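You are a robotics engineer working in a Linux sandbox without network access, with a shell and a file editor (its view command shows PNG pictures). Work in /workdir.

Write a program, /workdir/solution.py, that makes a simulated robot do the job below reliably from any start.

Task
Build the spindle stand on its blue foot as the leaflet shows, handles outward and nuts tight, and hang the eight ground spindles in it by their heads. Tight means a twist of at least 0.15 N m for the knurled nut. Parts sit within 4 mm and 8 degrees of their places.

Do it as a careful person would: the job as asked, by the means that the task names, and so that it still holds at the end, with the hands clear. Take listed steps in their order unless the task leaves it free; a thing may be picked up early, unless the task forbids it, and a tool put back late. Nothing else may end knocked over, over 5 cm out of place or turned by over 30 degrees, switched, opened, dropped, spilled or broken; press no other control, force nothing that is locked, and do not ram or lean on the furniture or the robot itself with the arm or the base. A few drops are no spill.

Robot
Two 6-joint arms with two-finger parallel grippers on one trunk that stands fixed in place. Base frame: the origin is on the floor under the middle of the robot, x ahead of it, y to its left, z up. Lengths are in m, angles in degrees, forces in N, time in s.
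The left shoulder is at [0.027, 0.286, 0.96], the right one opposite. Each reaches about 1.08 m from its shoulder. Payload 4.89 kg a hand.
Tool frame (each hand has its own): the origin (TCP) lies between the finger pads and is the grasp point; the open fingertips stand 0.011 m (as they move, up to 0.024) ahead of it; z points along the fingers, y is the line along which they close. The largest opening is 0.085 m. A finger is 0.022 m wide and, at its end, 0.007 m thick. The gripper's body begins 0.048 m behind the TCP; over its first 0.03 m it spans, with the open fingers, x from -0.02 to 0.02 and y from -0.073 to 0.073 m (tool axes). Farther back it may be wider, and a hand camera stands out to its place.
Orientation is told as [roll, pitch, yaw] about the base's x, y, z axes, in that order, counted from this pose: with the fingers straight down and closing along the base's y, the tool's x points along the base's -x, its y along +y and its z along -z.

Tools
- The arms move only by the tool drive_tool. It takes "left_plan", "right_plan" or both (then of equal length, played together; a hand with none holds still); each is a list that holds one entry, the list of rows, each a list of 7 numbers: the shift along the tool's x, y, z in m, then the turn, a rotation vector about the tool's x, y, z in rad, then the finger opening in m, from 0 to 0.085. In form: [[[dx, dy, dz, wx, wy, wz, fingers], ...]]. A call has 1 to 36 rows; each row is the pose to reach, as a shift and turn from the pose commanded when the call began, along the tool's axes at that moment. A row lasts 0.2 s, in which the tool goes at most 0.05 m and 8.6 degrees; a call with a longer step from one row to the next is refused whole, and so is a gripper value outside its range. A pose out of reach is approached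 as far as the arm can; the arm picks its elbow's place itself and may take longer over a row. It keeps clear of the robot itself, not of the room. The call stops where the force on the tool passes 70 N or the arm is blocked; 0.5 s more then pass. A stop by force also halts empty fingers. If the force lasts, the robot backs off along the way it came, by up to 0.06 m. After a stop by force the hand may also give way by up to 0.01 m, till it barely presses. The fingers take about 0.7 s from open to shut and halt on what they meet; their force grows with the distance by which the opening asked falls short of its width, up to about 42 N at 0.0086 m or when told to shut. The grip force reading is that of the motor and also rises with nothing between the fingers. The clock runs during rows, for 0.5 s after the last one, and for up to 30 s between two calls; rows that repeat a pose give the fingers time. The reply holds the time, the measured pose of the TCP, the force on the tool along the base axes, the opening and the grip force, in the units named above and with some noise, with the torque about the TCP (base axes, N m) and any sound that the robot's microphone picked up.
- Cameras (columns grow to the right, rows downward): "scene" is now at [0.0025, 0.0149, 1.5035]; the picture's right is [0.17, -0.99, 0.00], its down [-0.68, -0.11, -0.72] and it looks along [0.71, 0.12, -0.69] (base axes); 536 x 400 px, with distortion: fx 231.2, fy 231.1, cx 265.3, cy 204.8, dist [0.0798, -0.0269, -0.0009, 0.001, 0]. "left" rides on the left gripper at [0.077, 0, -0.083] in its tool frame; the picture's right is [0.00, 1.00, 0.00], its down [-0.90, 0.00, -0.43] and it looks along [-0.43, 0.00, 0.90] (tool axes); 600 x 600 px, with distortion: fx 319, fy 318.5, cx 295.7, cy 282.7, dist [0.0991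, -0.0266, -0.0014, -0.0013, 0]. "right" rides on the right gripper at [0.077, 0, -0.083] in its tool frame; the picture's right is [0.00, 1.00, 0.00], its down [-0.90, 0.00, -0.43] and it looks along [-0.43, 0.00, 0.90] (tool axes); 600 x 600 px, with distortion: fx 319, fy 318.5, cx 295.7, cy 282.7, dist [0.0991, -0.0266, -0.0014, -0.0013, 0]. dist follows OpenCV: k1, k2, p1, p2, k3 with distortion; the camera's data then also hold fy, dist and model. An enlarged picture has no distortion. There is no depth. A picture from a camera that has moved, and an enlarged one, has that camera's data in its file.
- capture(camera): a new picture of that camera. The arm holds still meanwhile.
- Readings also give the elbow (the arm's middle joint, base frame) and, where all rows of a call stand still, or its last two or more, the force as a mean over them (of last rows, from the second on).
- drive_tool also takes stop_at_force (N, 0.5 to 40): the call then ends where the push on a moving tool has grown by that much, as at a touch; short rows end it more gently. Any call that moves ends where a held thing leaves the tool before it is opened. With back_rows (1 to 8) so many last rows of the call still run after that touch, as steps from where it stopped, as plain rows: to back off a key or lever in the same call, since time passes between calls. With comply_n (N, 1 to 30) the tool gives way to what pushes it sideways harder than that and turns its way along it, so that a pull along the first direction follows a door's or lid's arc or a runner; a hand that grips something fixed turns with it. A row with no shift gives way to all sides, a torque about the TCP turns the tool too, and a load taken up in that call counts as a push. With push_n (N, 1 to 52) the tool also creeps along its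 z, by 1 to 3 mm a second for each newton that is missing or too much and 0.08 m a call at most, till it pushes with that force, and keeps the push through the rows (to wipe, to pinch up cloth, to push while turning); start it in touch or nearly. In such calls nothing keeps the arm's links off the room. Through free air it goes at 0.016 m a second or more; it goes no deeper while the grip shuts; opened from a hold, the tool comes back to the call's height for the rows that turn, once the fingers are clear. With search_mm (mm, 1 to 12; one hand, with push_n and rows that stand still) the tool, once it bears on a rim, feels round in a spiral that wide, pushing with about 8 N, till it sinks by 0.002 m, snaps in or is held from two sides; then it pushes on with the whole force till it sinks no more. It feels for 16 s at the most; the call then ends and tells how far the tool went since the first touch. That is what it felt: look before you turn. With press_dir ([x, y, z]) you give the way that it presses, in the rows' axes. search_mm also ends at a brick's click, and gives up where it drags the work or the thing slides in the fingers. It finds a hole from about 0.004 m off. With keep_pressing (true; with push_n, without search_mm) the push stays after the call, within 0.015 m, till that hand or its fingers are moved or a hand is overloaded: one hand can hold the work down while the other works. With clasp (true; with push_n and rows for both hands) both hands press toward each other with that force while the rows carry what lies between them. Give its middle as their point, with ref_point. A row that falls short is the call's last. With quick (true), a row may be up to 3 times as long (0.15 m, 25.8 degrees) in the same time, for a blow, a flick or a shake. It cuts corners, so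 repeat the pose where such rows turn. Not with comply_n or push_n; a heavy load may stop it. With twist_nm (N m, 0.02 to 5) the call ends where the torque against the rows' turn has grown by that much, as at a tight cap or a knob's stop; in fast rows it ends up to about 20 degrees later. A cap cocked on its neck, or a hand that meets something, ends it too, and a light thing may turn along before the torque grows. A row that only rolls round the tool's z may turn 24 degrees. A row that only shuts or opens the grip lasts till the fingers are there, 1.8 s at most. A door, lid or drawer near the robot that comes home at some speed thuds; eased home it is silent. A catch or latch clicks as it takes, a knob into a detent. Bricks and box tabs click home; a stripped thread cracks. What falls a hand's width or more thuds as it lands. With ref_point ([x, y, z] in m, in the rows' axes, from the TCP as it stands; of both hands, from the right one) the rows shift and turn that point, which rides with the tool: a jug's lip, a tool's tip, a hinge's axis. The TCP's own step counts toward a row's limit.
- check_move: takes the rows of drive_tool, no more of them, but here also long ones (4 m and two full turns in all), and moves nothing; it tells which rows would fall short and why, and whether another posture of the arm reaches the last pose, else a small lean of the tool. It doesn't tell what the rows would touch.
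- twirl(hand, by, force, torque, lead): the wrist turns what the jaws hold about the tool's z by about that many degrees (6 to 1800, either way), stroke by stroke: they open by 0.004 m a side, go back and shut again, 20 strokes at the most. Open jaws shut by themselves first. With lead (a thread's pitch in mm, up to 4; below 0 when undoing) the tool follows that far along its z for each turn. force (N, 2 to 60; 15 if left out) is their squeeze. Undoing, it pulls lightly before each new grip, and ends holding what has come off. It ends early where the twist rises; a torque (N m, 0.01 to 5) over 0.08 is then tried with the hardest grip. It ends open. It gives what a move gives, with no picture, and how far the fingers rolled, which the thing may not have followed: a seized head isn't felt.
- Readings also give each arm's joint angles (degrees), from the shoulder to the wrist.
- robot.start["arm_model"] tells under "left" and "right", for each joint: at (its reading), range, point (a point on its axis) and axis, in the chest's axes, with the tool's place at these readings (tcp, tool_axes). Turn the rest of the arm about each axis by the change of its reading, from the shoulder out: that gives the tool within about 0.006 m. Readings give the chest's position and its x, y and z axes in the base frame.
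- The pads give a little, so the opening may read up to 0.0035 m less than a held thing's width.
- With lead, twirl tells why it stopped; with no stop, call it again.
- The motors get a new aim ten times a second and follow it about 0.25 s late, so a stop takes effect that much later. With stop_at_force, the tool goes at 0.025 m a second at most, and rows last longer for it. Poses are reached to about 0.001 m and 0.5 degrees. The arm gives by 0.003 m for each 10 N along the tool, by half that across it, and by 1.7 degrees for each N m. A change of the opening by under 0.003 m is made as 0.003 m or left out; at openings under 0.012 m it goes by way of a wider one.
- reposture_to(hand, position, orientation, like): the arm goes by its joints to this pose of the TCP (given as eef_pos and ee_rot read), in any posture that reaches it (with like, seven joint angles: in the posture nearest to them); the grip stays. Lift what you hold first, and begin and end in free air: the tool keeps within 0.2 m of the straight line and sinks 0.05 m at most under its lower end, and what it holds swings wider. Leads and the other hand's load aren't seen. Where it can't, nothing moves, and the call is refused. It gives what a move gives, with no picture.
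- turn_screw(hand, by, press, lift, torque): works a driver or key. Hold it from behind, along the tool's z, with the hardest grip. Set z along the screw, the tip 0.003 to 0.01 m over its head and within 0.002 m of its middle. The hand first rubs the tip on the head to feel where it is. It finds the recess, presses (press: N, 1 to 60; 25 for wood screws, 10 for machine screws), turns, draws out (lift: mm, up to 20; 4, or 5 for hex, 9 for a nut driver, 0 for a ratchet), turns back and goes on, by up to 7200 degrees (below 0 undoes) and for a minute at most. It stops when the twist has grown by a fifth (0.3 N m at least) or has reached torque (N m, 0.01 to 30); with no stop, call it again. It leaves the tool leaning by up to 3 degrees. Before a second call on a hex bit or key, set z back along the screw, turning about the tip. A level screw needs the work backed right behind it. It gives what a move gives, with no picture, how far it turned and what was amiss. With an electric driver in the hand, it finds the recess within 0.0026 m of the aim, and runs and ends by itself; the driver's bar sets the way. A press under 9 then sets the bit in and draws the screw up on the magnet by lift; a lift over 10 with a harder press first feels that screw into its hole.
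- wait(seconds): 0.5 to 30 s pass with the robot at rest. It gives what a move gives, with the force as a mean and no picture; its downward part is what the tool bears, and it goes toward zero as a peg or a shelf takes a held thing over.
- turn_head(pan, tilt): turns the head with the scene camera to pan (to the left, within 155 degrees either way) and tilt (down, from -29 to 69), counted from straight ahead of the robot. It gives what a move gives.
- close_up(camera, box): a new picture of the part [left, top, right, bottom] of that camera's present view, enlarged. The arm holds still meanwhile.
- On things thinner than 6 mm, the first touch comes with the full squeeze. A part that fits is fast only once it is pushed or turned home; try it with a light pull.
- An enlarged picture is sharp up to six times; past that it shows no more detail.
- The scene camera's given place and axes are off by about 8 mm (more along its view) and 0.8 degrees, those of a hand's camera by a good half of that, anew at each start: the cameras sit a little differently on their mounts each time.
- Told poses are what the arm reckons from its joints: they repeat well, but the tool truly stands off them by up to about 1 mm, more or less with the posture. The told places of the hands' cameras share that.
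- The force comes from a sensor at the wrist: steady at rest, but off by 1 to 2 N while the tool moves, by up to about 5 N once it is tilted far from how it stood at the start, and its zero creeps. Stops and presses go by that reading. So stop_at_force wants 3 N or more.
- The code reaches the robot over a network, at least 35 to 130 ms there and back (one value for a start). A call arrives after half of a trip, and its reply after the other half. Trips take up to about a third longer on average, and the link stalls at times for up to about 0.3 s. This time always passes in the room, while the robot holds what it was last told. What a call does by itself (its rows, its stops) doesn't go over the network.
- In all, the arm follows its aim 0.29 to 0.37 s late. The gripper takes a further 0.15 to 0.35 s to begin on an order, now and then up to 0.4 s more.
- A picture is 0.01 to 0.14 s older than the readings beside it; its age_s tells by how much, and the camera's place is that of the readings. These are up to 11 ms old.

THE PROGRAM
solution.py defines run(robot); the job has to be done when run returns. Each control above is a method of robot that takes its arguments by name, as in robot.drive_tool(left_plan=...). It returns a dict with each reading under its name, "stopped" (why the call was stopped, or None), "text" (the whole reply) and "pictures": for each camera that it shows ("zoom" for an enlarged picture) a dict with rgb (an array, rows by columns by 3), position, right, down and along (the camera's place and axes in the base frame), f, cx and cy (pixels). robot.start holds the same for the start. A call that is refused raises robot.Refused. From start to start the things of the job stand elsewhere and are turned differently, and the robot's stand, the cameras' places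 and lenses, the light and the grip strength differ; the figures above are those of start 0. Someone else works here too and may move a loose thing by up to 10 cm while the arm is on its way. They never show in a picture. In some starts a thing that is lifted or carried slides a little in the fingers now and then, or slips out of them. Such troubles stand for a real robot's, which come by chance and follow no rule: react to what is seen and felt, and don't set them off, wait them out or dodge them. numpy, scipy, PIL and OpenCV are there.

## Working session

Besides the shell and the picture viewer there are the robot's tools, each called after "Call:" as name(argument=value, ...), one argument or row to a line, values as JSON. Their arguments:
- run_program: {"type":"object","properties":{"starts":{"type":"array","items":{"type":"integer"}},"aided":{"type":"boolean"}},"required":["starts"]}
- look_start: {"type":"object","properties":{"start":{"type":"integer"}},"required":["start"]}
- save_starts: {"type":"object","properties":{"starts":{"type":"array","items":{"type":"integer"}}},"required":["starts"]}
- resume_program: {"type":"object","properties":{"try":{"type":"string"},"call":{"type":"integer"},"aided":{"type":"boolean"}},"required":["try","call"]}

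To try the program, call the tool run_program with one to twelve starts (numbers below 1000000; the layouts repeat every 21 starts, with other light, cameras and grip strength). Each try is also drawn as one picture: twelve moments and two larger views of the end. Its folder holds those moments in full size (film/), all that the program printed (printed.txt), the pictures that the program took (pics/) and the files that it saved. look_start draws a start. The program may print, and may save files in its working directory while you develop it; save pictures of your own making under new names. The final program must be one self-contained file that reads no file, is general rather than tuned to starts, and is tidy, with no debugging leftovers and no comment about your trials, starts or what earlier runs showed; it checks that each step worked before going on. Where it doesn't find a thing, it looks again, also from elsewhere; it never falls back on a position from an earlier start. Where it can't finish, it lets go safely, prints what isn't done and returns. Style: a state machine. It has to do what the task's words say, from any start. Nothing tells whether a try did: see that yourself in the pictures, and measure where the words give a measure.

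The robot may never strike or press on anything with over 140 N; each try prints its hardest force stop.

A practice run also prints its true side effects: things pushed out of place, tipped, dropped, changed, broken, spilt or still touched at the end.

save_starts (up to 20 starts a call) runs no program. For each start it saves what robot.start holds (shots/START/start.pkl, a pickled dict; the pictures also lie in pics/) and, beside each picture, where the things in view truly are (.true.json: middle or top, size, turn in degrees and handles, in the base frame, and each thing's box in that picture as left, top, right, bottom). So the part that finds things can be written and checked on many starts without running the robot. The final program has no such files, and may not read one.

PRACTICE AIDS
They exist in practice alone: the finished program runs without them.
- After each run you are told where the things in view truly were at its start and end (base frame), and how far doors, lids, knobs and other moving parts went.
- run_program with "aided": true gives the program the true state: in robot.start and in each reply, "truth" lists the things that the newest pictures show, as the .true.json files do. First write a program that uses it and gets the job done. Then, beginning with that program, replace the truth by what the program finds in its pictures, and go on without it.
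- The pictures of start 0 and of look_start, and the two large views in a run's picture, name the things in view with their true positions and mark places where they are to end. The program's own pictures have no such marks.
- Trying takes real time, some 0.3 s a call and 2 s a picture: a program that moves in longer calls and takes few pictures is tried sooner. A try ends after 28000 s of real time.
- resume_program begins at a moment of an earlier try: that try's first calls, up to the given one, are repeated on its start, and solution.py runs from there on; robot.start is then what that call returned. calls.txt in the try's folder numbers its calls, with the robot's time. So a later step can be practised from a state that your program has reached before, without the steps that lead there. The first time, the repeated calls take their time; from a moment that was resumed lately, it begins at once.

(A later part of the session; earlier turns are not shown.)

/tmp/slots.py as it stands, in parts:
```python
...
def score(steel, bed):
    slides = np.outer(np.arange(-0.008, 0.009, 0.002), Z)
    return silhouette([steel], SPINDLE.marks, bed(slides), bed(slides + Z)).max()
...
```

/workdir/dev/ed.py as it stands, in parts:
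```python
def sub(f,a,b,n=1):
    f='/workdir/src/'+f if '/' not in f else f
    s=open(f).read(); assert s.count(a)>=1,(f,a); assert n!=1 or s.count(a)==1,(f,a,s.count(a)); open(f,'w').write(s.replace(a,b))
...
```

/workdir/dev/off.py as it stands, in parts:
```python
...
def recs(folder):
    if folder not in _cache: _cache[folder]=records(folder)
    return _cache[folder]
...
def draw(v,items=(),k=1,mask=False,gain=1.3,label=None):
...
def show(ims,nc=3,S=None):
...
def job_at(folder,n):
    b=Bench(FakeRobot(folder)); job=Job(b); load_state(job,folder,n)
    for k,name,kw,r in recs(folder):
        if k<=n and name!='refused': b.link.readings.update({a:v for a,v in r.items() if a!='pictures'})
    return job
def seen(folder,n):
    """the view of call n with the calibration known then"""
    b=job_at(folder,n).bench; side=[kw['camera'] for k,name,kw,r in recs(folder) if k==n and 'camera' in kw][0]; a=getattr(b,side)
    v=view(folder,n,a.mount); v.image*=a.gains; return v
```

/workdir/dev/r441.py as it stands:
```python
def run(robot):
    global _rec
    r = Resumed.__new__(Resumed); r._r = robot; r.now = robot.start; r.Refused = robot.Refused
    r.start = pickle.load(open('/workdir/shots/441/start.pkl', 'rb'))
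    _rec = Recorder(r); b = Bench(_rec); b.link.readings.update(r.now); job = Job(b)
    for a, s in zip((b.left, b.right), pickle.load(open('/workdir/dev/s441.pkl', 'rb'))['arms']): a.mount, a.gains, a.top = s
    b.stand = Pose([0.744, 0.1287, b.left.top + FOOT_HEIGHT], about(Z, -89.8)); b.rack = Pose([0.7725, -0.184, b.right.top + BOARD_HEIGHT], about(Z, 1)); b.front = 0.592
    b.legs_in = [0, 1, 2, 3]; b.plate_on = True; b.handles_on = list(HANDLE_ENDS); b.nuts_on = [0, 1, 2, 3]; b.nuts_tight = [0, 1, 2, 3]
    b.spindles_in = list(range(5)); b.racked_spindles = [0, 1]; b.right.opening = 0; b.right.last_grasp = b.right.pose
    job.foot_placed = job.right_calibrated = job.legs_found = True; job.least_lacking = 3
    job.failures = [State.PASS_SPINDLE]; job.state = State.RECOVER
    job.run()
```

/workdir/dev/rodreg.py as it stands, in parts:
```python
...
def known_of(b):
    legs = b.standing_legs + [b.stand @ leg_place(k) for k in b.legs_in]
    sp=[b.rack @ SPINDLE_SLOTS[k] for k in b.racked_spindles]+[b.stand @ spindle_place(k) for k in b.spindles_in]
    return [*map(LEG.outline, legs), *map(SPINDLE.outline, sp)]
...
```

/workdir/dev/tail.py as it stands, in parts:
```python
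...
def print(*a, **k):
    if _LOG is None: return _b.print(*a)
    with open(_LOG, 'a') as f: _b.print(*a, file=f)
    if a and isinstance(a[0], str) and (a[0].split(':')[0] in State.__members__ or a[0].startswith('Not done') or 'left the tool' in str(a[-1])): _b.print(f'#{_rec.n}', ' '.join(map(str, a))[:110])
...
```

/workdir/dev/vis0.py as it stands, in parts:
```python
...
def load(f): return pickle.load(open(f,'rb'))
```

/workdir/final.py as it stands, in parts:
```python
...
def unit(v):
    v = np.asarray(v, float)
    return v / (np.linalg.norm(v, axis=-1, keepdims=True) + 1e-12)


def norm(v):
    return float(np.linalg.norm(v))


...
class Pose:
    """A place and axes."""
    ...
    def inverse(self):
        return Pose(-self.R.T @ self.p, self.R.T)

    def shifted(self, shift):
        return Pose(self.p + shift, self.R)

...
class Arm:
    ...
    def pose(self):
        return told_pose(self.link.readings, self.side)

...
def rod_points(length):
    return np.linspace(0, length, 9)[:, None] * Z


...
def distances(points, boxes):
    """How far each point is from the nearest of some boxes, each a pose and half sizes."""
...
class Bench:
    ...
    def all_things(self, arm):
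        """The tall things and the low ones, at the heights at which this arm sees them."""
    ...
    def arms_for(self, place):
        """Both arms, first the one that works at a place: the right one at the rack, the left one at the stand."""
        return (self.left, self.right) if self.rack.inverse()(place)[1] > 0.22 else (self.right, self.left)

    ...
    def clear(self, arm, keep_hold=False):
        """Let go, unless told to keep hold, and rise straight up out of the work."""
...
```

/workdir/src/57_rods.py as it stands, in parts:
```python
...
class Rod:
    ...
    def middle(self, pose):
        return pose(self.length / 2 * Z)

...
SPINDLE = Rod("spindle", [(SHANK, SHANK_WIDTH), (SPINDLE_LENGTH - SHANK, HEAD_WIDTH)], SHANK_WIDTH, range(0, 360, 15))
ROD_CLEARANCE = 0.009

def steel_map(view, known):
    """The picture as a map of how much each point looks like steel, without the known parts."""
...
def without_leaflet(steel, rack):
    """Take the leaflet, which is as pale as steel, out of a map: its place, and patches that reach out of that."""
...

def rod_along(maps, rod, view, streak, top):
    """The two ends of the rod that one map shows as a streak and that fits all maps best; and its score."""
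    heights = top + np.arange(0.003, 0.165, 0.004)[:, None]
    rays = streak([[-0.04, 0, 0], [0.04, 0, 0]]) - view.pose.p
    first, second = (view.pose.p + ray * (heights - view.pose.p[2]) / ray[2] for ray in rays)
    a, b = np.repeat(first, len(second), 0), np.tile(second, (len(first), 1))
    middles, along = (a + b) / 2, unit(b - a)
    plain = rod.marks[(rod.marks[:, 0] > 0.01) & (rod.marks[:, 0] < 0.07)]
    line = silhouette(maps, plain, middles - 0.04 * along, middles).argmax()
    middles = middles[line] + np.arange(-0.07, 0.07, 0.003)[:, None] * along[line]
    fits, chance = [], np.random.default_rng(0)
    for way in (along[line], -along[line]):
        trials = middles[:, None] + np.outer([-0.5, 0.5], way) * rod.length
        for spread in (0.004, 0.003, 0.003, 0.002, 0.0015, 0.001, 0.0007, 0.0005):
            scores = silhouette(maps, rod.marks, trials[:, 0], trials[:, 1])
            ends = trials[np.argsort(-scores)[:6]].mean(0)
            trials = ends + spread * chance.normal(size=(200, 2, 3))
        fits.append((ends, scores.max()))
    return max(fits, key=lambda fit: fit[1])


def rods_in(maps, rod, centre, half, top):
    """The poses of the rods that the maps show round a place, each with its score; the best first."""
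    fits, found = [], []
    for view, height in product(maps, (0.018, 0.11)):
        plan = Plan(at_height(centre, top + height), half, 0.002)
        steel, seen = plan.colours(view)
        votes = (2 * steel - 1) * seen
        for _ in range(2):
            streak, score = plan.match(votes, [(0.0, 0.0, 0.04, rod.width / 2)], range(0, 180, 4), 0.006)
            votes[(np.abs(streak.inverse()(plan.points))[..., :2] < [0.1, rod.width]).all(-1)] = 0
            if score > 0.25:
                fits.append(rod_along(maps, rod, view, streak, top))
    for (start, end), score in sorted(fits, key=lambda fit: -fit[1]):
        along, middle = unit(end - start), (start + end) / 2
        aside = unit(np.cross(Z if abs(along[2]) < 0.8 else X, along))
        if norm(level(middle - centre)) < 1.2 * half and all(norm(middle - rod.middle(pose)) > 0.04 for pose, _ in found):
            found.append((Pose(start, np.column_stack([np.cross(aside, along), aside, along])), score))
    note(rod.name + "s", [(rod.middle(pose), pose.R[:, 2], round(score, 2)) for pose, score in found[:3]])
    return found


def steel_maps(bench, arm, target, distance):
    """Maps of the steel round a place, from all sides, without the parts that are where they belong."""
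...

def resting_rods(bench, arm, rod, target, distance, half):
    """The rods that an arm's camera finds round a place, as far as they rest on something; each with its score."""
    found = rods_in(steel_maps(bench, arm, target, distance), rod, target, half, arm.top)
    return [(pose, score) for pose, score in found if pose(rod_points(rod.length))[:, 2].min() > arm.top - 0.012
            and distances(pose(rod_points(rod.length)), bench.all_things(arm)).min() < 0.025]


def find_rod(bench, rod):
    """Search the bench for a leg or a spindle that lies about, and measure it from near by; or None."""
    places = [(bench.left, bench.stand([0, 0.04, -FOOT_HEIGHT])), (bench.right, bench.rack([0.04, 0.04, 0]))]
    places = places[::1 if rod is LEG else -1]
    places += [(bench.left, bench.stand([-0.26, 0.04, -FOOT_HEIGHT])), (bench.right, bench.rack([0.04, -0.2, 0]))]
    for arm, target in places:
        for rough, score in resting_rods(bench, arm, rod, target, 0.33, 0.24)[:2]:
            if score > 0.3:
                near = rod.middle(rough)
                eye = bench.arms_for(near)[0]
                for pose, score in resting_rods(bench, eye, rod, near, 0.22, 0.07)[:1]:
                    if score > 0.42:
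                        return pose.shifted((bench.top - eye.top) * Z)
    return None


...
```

```bash
cd /workdir && python3 - <<'E'
exec(open('dev/ed.py').read())
sub('57_rods.py','''def rod_along(maps, rod, view, streak, top):
    """The two ends of the rod that one map shows as a streak and that fits all maps best; and its score."""
''','''def line_behind(maps, rod, view, streak, top):
    """The middle and direction of the line that one map shows as a streak and that fits all maps best."""
''')
sub('57_rods.py','''    middles = middles[line] + np.arange(-0.07, 0.07, 0.003)[:, None] * along[line]
    fits, chance = [], np.random.default_rng(0)
    for way in (along[line], -along[line]):
''','''    return middles[line], along[line]


def rod_along(maps, rod, middle, along):
    """The two ends of the rod near a line that fits the maps best; and its score."""
    middles = middle + np.arange(-0.07, 0.07, 0.003)[:, None] * along
    fits, chance = [], np.random.default_rng(0)
    for way in (along, -along):
''')
sub('57_rods.py','''def rods_in(maps, rod, centre, half, top):
    """The poses of the rods that the maps show round a place, each with its score; the best first."""
    fits, found = [], []
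''','''def rods_in(maps, rod, centre, half, top, guesses=()):
    """The poses of the rods that the maps show round a place, each with its score; the best first."""
    fits, found = [rod_along(maps, rod, rod.middle(pose), pose.R[:, 2]) for pose in guesses if maps], []
''')
sub('57_rods.py','fits.append(rod_along(maps, rod, view, streak, top))','fits.append(rod_along(maps, rod, *line_behind(maps, rod, view, streak, top)))')
sub('57_rods.py','''def resting_rods(bench, arm, rod, target, distance, half):
    """The rods that an arm's camera finds round a place, as far as they rest on something; each with its score."""
    found = rods_in(steel_maps(bench, arm, target, distance), rod, target, half, arm.top)
    return [(pose, score) for pose, score in found if pose(rod_points(rod.length))[:, 2].min() > arm.top - 0.012
            and distances(pose(rod_points(rod.length)), bench.all_things(arm)).min() < 0.025]
''','''def resting_rods(bench, arm, rod, target, distance, half, guesses=()):
    """The rods that an arm's camera finds round a place, as far as they rest in the work area; each with its score."""
    def rests(pose):
        points = pose(rod_points(rod.length))
        return (points[:, 2].min() > arm.top - 0.012 and distances(points, bench.all_things(arm)).min() < 0.025
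                and bench.rack.inverse()(rod.middle(pose))[0] < WORK_DEPTH)

    found = rods_in(steel_maps(bench, arm, target, distance), rod, target, half, arm.top, guesses)
    return [(pose, score) for pose, score in found if rests(pose)]
''')
sub('57_rods.py','resting_rods(bench, eye, rod, near, 0.22, 0.07)[:1]','resting_rods(bench, eye, rod, near, 0.22, 0.07, [rough])[:1]')
sub('57_rods.py','ROD_CLEARANCE = 0.009','ROD_CLEARANCE, WORK_DEPTH = 0.009, 0.26')
E
cat > /tmp/e441.py <<'E'
exec(open('/workdir/dev/rodreg.py').read().split("if __name__")[0])
R=sum([pickle.load(open(f'/tmp/reg{k}.pkl','rb')) for k in (0,1)],[]); R.sort(key=lambda s:(s['folder'],s['n']))
print('rack-frame depth of finds')
for s in R:
    if s['res']['new'] and s['res']['new'][0][2]>0.3:
        b=job_at(s['folder'],s['n']).bench
        for x in s['res']['new'][:2]:
            d=b.rack.inverse()(x[0])
            if d[0]>0.17 and x[2]>0.3: print(s['folder'],s['n'],s['half'],d.round(3),round(x[2],2),[round(norm(x[0]-t['centre']),3) for t in s['truth']][:1])
        if len(_cache)>2: _cache.clear()
F='061_start441'
rough=Pose([0.7901,-0.1487,0.754],np.column_stack([Z,np.cross([-0.0413,0.999,0.0154],Z),unit([-0.0413,0.999,0.0154])])); ims=[]
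for n in (44,179,191):
    caps=[k for k,name,kw,r in recs(F) if name=='capture' and n-12<k<=n][-4:]
    b=job_at(F,n).bench; vs=[seen(F,k) for k in caps]; m=[without_leaflet(steel_map(v,known_of(b)),b.rack) for v in vs]
    for g in ((),[rough]):
        print(n,len(g),[(SPINDLE.middle(p),p.R[:,2],round(s,2)) for p,s in rods_in(m,SPINDLE,SPINDLE.middle(rough),0.07,b.right.top,g)[:2]])
    if n==44: ims+=[draw(v) for v in vs]+[(v.image*255*v.clear+40*(1-v.clear))[::-1,::-1] for v in m]
show(ims,4,420)
E
python3 /tmp/e441.py
```

```text
rack-frame depth of finds
029_start65 391 0.24 [0.206 0.232 0.039] 0.32 [0.188]
029_start65 517 0.24 [0.211 0.237 0.033] 0.33 [0.227]
029_start65 616 0.24 [0.204 0.231 0.042] 0.35 [0.907]
029_start65 863 0.24 [0.178 0.216 0.051] 0.32 [0.902]
029_start65 911 0.24 [0.21  0.239 0.034] 0.33 [0.904]
029_start65 911 0.24 [0.177 0.216 0.051] 0.32 [0.902]
029_start66 696 0.24 [0.263 0.474 0.013] 0.33 [0.966]
029_start74 631 0.24 [0.27  0.28  0.039] 0.48 [0.293]
029_start74 736 0.24 [0.263 0.28  0.045] 0.49 [0.319]
040_start212 298 0.24 [0.209 0.236 0.033] 0.33 []
040_start221 622 0.24 [0.214 0.265 0.022] 0.31 []
44 0 [(array([ 0.7733, -0.0543,  0.7771]), array([ 0.4994,  0.0677, -0.8637]), np.float64(0.52)), (array([ 0.8063, -0.1114,  0.8697]), array([-0.017 ,  0.9998,  0.0116]), np.float64(0.17))]
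44 1 [(array([ 0.7733, -0.0543,  0.7771]), array([ 0.4994,  0.0677, -0.8637]), np.float64(0.52)), (array([ 0.8063, -0.1114,  0.8697]), array([-0.017 ,  0.9998,  0.0116]), np.float64(0.17))]
179 0 [(array([ 0.7736, -0.0523,  0.7754]), array([ 0.5063,  0.0885, -0.8578]), np.float64(0.58)), (array([ 0.7943, -0.0858,  0.8074]), array([ 0.1153, -0.4937,  0.862 ]), np.float64(0.34))]
179 1 [(array([ 0.7736, -0.0523,  0.7754]), array([ 0.5063,  0.0885, -0.8578]), np.float64(0.58)), (array([ 0.7943, -0.0858,  0.8074]), array([ 0.1153, -0.4937,  0.862 ]), np.float64(0.34))]
191 0 [(array([ 0.7876, -0.0776,  0.7533]), array([-0.0424,  0.9983,  0.0401]), np.float64(0.56))]
191 1 [(array([ 0.7876, -0.0776,  0.7533]), array([-0.0424,  0.9983,  0.0401]), np.float64(0.56))]
```

View /workdir/pics/m.png

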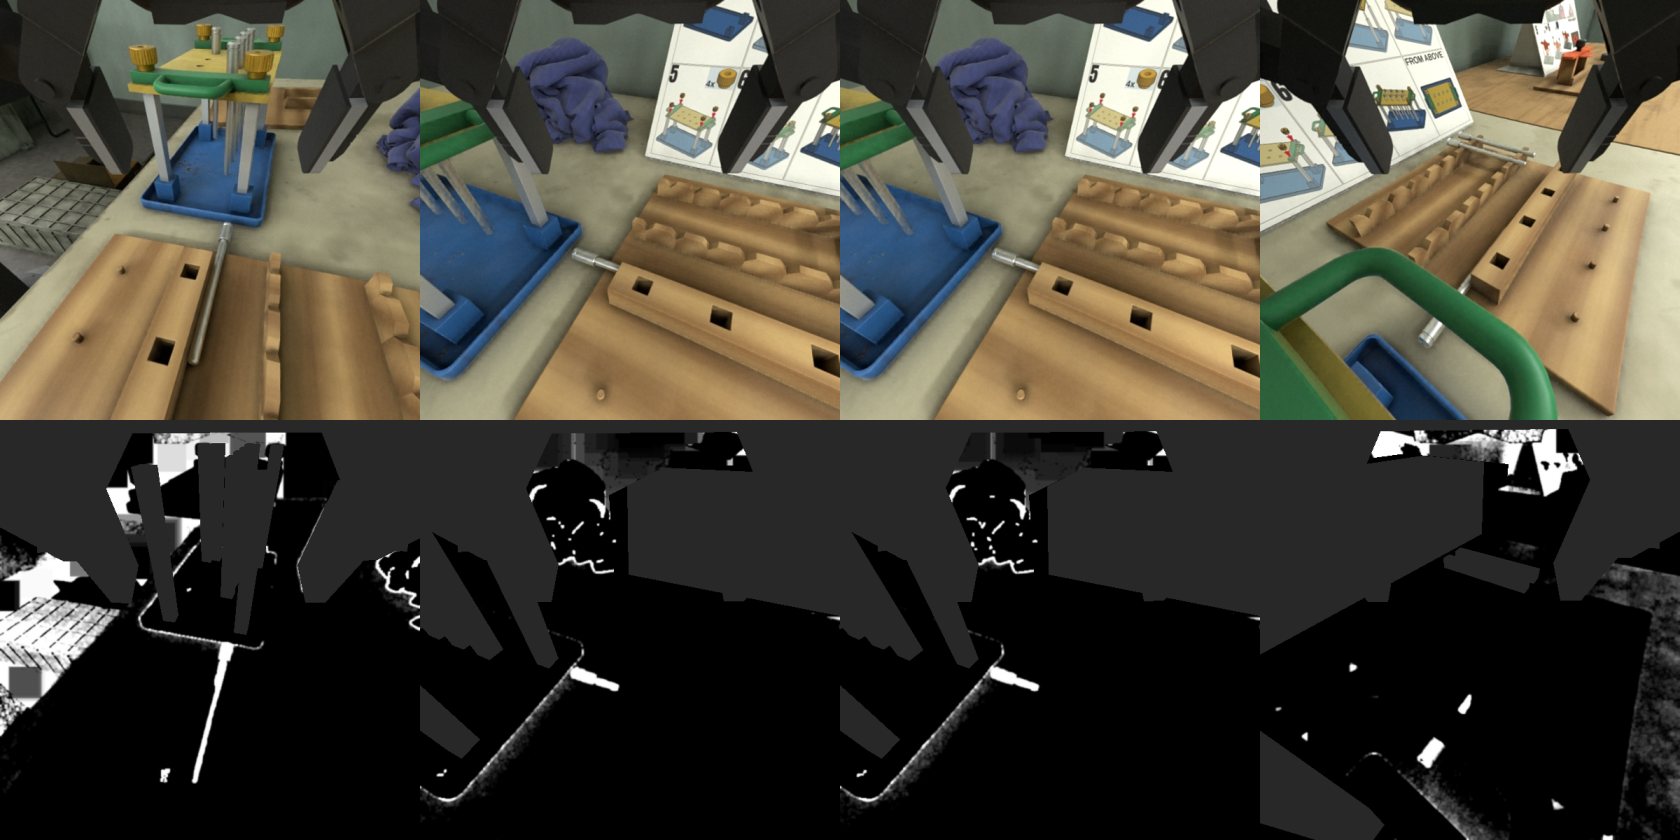

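```bash
cd /workdir && python3 - <<'E'
import pickle,numpy as np
R=sum([pickle.load(open(f'/tmp/reg{k}.pkl','rb')) for k in (0,1)],[])
hit=[];false=[]
for s in R:
    if not s['aided'] or s['half']<0.1: continue
    T=[np.array(t['centre']) for t in s['truth'] if t['centre'][2]>0.7]
    for x in s['res']['new'][:3]:
        d=min([np.linalg.norm(x[0]-t) for t in T] or [9])
        (hit if d<0.03 else false).append((round(float(x[2]),2),round(float(d),4),s['kind'][0]))
print(sorted(hit)); print(sorted(false)[::-1][:12])
E
```

```text
[(0.16, 0.0173, 's'), (0.36, 0.0061, 's'), (0.38, 0.0087, 's'), (0.54, 0.0003, 's'), (0.55, 0.0004, 's'), (0.66, 0.0027, 's'), (0.72, 0.0005, 's'), (0.72, 0.0028, 'l'), (0.73, 0.0032, 'l'), (0.74, 0.0028, 'l'), (0.76, 0.0023, 'l'), (0.79, 0.0031, 's'), (0.81, 0.0019, 'l'), (0.84, 0.0027, 'l'), (0.84, 0.0032, 'l'), (0.86, 0.0029, 's'), (0.88, 0.0029, 'l'), (0.91, 0.0012, 's'), (0.92, 0.0012, 'l'), (0.92, 0.0016, 's'), (0.92, 0.0017, 's'), (0.94, 0.0014, 'l'), (0.94, 0.0019, 'l'), (0.94, 0.003, 'l'), (0.95, 0.0016, 'l'), (0.95, 0.002, 'l'), (0.95, 0.0025, 'l'), (0.95, 0.0028, 's'), (0.96, 0.0016, 's'), (0.96, 0.0017, 'l'), (0.96, 0.0027, 'l'), (0.96, 0.0033, 'l'), (0.97, 0.0023, 'l'), (0.97, 0.0029, 'l')]
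[(0.83, 9.0, 'l'), (0.49, 0.2981, 's'), (0.48, 0.2933, 's'), (0.45, 0.0552, 's'), (0.45, 0.0402, 's'), (0.39, 0.0747, 's'), (0.38, 0.0715, 'l'), (0.36, 0.1538, 's'), (0.35, 0.2923, 's'), (0.34, 0.0974, 'l'), (0.34, 0.0871, 'l'), (0.33, 9.0, 's')]
```

```bash
cd /workdir && python3 - <<'E'
exec(open('dev/ed.py').read())
sub('57_rods.py','''def line_behind(maps, rod, view, streak, top):
    """The middle and direction of the line that one map shows as a streak and that fits all maps best."""
''','''def rod_along(maps, rod, view, streak, top):
    """The two ends of the rod that one map shows as a streak and that fits all maps best; and its score."""
''')
sub('57_rods.py','''    return middles[line], along[line]


def rod_along(maps, rod, middle, along):
    """The two ends of the rod near a line that fits the maps best; and its score."""
    middles = middle + np.arange(-0.07, 0.07, 0.003)[:, None] * along
    fits, chance = [], np.random.default_rng(0)
    for way in (along, -along):
''','''    middles = middles[line] + np.arange(-0.07, 0.07, 0.003)[:, None] * along[line]
    fits, chance = [], np.random.default_rng(0)
    for way in (along[line], -along[line]):
''')
sub('57_rods.py','top, guesses=()):','top):')
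sub('57_rods.py','fits, found = [rod_along(maps, rod, rod.middle(pose), pose.R[:, 2]) for pose in guesses if maps], []','fits, found = [], []')
sub('57_rods.py','fits.append(rod_along(maps, rod, *line_behind(maps, rod, view, streak, top)))','fits.append(rod_along(maps, rod, view, streak, top))')
sub('57_rods.py','half, guesses=()):','half):')
sub('57_rods.py','arm.top, guesses)','arm.top)')
sub('57_rods.py','''    """Search the bench for a leg or a spindle that lies about, and measure it from near by; or None."""''',
'''    """Search the bench for a leg or a spindle that lies about; or None.

    It is measured again from near by; where something hides it from there, a clear first sight will do.
    """''')
sub('57_rods.py','''        for rough, score in resting_rods(bench, arm, rod, target, 0.33, 0.24)[:2]:
            if score > 0.3:
                near = rod.middle(rough)
                eye = bench.arms_for(near)[0]
                for pose, score in resting_rods(bench, eye, rod, near, 0.22, 0.07, [rough])[:1]:
                    if score > 0.42:
                        return pose.shifted((bench.top - eye.top) * Z)
''','''        for rough, first_score in resting_rods(bench, arm, rod, target, 0.33, 0.24)[:2]:
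            if first_score > 0.3:
                near = rod.middle(rough)
                eye = bench.arms_for(near)[0]
                for pose, score in resting_rods(bench, eye, rod, near, 0.22, 0.07)[:1]:
                    if score > max(0.42, first_score - 0.1) or score > 0.42 and first_score <= 0.58:
                        return pose.shifted((bench.top - eye.top) * Z)
                if first_score > 0.58:
                    return rough.shifted((bench.top - arm.top) * Z)
''')
sub('57_rods.py','if score > max(0.42, first_score - 0.1) or score > 0.42 and first_score <= 0.58:','if score > max(0.42, first_score - 0.16):')
E
diff src_059/57_rods.py src/57_rods.py; dev/build.sh dev/r441.py
```

```text
33c33
< ROD_CLEARANCE = 0.009
---
> ROD_CLEARANCE, WORK_DEPTH = 0.009, 0.26
37a38,40
>     def opened(image, size):
>         return cv2.morphologyEx(image, cv2.MORPH_OPEN, np.ones((size, size)))
> 
40,42c43,46
<     steel = np.clip((blue + 0.19) / 0.06, 0, 1) * (blue < 0.25) * (np.abs(red) < 0.17)
<     steel = cv2.morphologyEx(steel, cv2.MORPH_OPEN, np.ones((3, 3))) - cv2.morphologyEx(steel, cv2.MORPH_OPEN, np.ones((41, 41)))
<     view.image = cv2.GaussianBlur(steel, (0, 0), 0.8)
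---
>     # Steel mirrors what it lies on, so amid wood a browner tint will do.
>     least = np.clip(opened(blue, 21) + 0.15, -0.3, -0.19)
>     steel = np.clip((blue - least) / 0.06, 0, 1) * (blue < 0.25) * (np.abs(red) < 0.17)
>     view.image = cv2.GaussianBlur(opened(steel, 3) - opened(steel, 41), (0, 0), 0.8)
47a52,60
> def without_leaflet(steel, rack):
>     """Take the leaflet, which is as pale as steel, out of a map: its place, and patches that reach out of that."""
>     place, around = ((rack @ Pose([0.34, -0.04, 0]))(box_corners(depth, 0.26, -0.01, 0.12)) for depth in (0.08, 0.135))
>     _, patches = cv2.connectedComponents((steel.image > 0.1).astype(np.uint8))
>     steel.image[np.isin(patches, patches[steel.covered(place)]) & steel.covered(around)] = 0
>     steel.hide(place)
>     return steel
> 
> 
105,107c118,120
<     leaflet = (bench.rack @ Pose([0.34, -0.04, 0]))(box_corners(0.08, 0.26, -0.01, 0.12))
<     known = [*map(LEG.outline, legs), *map(SPINDLE.outline, spindles), leaflet]
<     return [steel_map(view, known) for view in bench.views(bench.call_up(arm), target, distance, FROM_ALL_ROUND)]
---
>     known = [*map(LEG.outline, legs), *map(SPINDLE.outline, spindles)]
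>     views = bench.views(bench.call_up(arm), target, distance, FROM_ALL_ROUND)
>     return [without_leaflet(steel_map(view, known), bench.rack) for view in views]
111c124,129
<     """The rods that an arm's camera finds round a place, as far as they rest on something; each with its score."""
---
>     """The rods that an arm's camera finds round a place, as far as they rest in the work area; each with its score."""
>     def rests(pose):
>         points = pose(rod_points(rod.length))
>         return (points[:, 2].min() > arm.top - 0.012 and distances(points, bench.all_things(arm)).min() < 0.025
>                 and bench.rack.inverse()(rod.middle(pose))[0] < WORK_DEPTH)
> 
113,114c131
<     return [(pose, score) for pose, score in found if pose(rod_points(rod.length))[:, 2].min() > arm.top - 0.012
<             and distances(pose(rod_points(rod.length)), bench.all_things(arm)).min() < 0.025]
---
>     return [(pose, score) for pose, score in found if rests(pose)]
118c135,138
<     """Search the bench for a leg or a spindle that lies about, and measure it from near by; or None."""
---
>     """Search the bench for a leg or a spindle that lies about; or None.
> 
>     It is measured again from near by; where something hides it from there, a clear first sight will do.
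>     """
123,124c143,144
<         for rough, score in resting_rods(bench, arm, rod, target, 0.33, 0.24)[:2]:
<             if score > 0.3:
---
>         for rough, first_score in resting_rods(bench, arm, rod, target, 0.33, 0.24)[:2]:
>             if first_score > 0.3:
128c148
<                     if score > 0.42:
---
>                     if score > max(0.42, first_score - 0.16):
129a150,151
>                 if first_score > 0.58:
>                     return rough.shifted((bench.top - arm.top) * Z)
```

Call:
resume_program(
  try="059_start441",
  call=692,
  aided=true,
)

```text
start 441: the program ran to its end; ended at 1947 s after 173 calls; force stops 0; side effects: none; picture: runs/062_start441/film.png
truly, at the start (base frame, m): stand foot middle [0.812, 0.118, 0.757], turned -110.0 degrees; hole plate middle [0.883, 0.45, 0.775], turned -84.0 degrees; lifting handle middle [0.703, 0.542, 0.754], turned -136.0 degrees; lifting handle middle [0.737, 0.363, 0.754], turned -84.0 degrees; stand leg middle [0.77, -0.094, 0.83], turned -89.0 degrees; stand leg middle [0.772, -0.154, 0.83], turned -89.0 degrees; stand leg middle [0.773, -0.214, 0.83], turned -89.0 degrees; stand leg middle [0.775, -0.274, 0.83], turned -89.0 degrees; ground spindle middle [0.89, -0.069, 0.772], turned -89.0 degrees; ground spindle middle [0.89, -0.101, 0.772], turned -89.0 degrees; ground spindle middle [0.891, -0.133, 0.772], turned -89.0 degrees; ground spindle middle [0.892, -0.165, 0.772], turned -89.0 degrees; ground spindle middle [0.893, -0.197, 0.772], turned -89.0 degrees; ground spindle middle [0.893, -0.229, 0.772], turned -89.0 degrees; ground spindle middle [0.894, -0.261, 0.772], turned -89.0 degrees; ground spindle middle [0.895, -0.293, 0.772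], turned -89.0 degrees
truly, at the end (base frame, m): stand foot middle [0.745, 0.129, 0.757], turned -90.0 degrees; hole plate middle [0.744, 0.129, 0.877], turned -90.0 degrees; lifting handle middle [0.744, 0.239, 0.884], turned 90.0 degrees; lifting handle middle [0.744, 0.018, 0.884], turned -90.0 degrees; stand leg middle [0.795, 0.224, 0.824], turned 0.0 degrees; stand leg middle [0.795, 0.034, 0.824], turned -1.0 degrees; stand leg middle [0.695, 0.223, 0.824], turned -1.0 degrees; stand leg middle [0.695, 0.033, 0.824], turned -92.0 degrees; ground spindle middle [0.766, 0.183, 0.836], turned 0.0 degrees; ground spindle middle [0.766, 0.147, 0.836], turned 11.0 degrees; ground spindle middle [0.767, 0.11, 0.836], turned 4.0 degrees; ground spindle middle [0.766, 0.074, 0.836], turned 2.0 degrees; ground spindle middle [0.723, 0.183, 0.836], turned 3.0 degrees; ground spindle middle [0.723, 0.147, 0.836], turned 34.0 degrees; ground spindle middle [0.722, 0.111, 0.836], turned 2.0 degrees; ground spindle middle [0.722, 0.075, 0.836], turned 1.0 degrees
```

```bash
cd /workdir && cp final_059.py solution.py; d=$(ls -d runs/06*_start441 | tail -1); echo $d; grep -vE "^#[0-9]+ +(hangs|hole|down|hung|both|offered|spindle in|rack by|slots|nut on)" $d/log.txt | cut -c1-200 | head -40
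```

```text
runs/062_start441
== #0 RECOVER t=1674 real=2 cpu=0
#6 rack [ 0.7725 -0.184   0.7493] 2.0 0.9149
#11 stand by yellow 0.7629 [0.7434 0.1308 0.8793] -89.8473 0.8684
#15 review [0, 1, 2, 3] True [-1, 1] [0, 1, 2, 3] [0, 1, 2, 3] [0, 1, 2, 3, 4]
== #15 FETCH_SPINDLE t=1694 real=19 cpu=2
== #19 PICK_UP_SPINDLE t=1700 real=23 cpu=2
#33 spindles [(array([ 0.7873, -0.0786,  0.7544]), array([-0.0395,  0.9988,  0.0282]), np.float64(0.6)), (array([ 0.7017, -0.2745,  0.8535]), array([-0.3512, -0.7962, -0.4927]), np.float64(0.14)), (ar
#44 spindles [(array([ 0.7736, -0.0529,  0.7764]), array([ 0.5049,  0.0868, -0.8588]), np.float64(0.58)), (array([ 0.7465, -0.1457,  0.8721]), array([ 0.3052, -0.9129,  0.2712]), np.float64(0.14))]
#44 move rod right [-0.0149  0.      0.1206] [-0.0145  0.3681 -0.9297] [ 0.9388 -0.0659  0.7864] [ 0.3419  0.009  -0.9397]
#53 set down [ 0.6074 -0.9323  2.1424] [ 1.5 -1.  -1. ]
== #55 FETCH_SPINDLE t=1773 real=92 cpu=13
#63 spindle close [-0.2709 -1.0924  0.    ] 0.8333
== #70 PASS_SPINDLE t=1792 real=108 cpu=14
== #81 HANG_SPINDLE t=1808 real=125 cpu=14
== #93 FETCH_SPINDLE t=1828 real=158 cpu=15
#100 spindle close [ 3.6869 -1.0389  0.    ] 0.8519
== #104 PASS_SPINDLE t=1844 real=173 cpu=15
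== #116 HANG_SPINDLE t=1861 real=191 cpu=16
== #128 FETCH_SPINDLE t=1881 real=223 cpu=16
#135 spindle close [ 3.6775 -1.0725  0.    ] 0.7407
== #139 PASS_SPINDLE t=1897 real=237 cpu=17
== #150 HANG_SPINDLE t=1914 real=255 cpu=17
== #162 INSPECT t=1933 real=292 cpu=18
#167 stand by yellow 0.793 [0.7435 0.1311 0.8793] -89.8838 0.75
#171 review [0, 1, 2, 3] True [-1, 1] [0, 1, 2, 3] [0, 1, 2, 3] [0, 1, 2, 3, 4, 5, 6, 7]
== #171 FINISH t=1944 real=303 cpu=19
```

```bash
cd /workdir && python3 dev/final.py | tail -3 && cp final.py final_063.py && rm -rf src_063 && cp -r src src_063 && grep -nE "\bnote\(|checkpoint|pickle|[^_]open\(|truth" final.py | head; cp final.py solution.py; python3 -m py_compile solution.py && echo ok
```

```text
never used: set()
undefined: set()
long lines: [] lines 3255
ok
```

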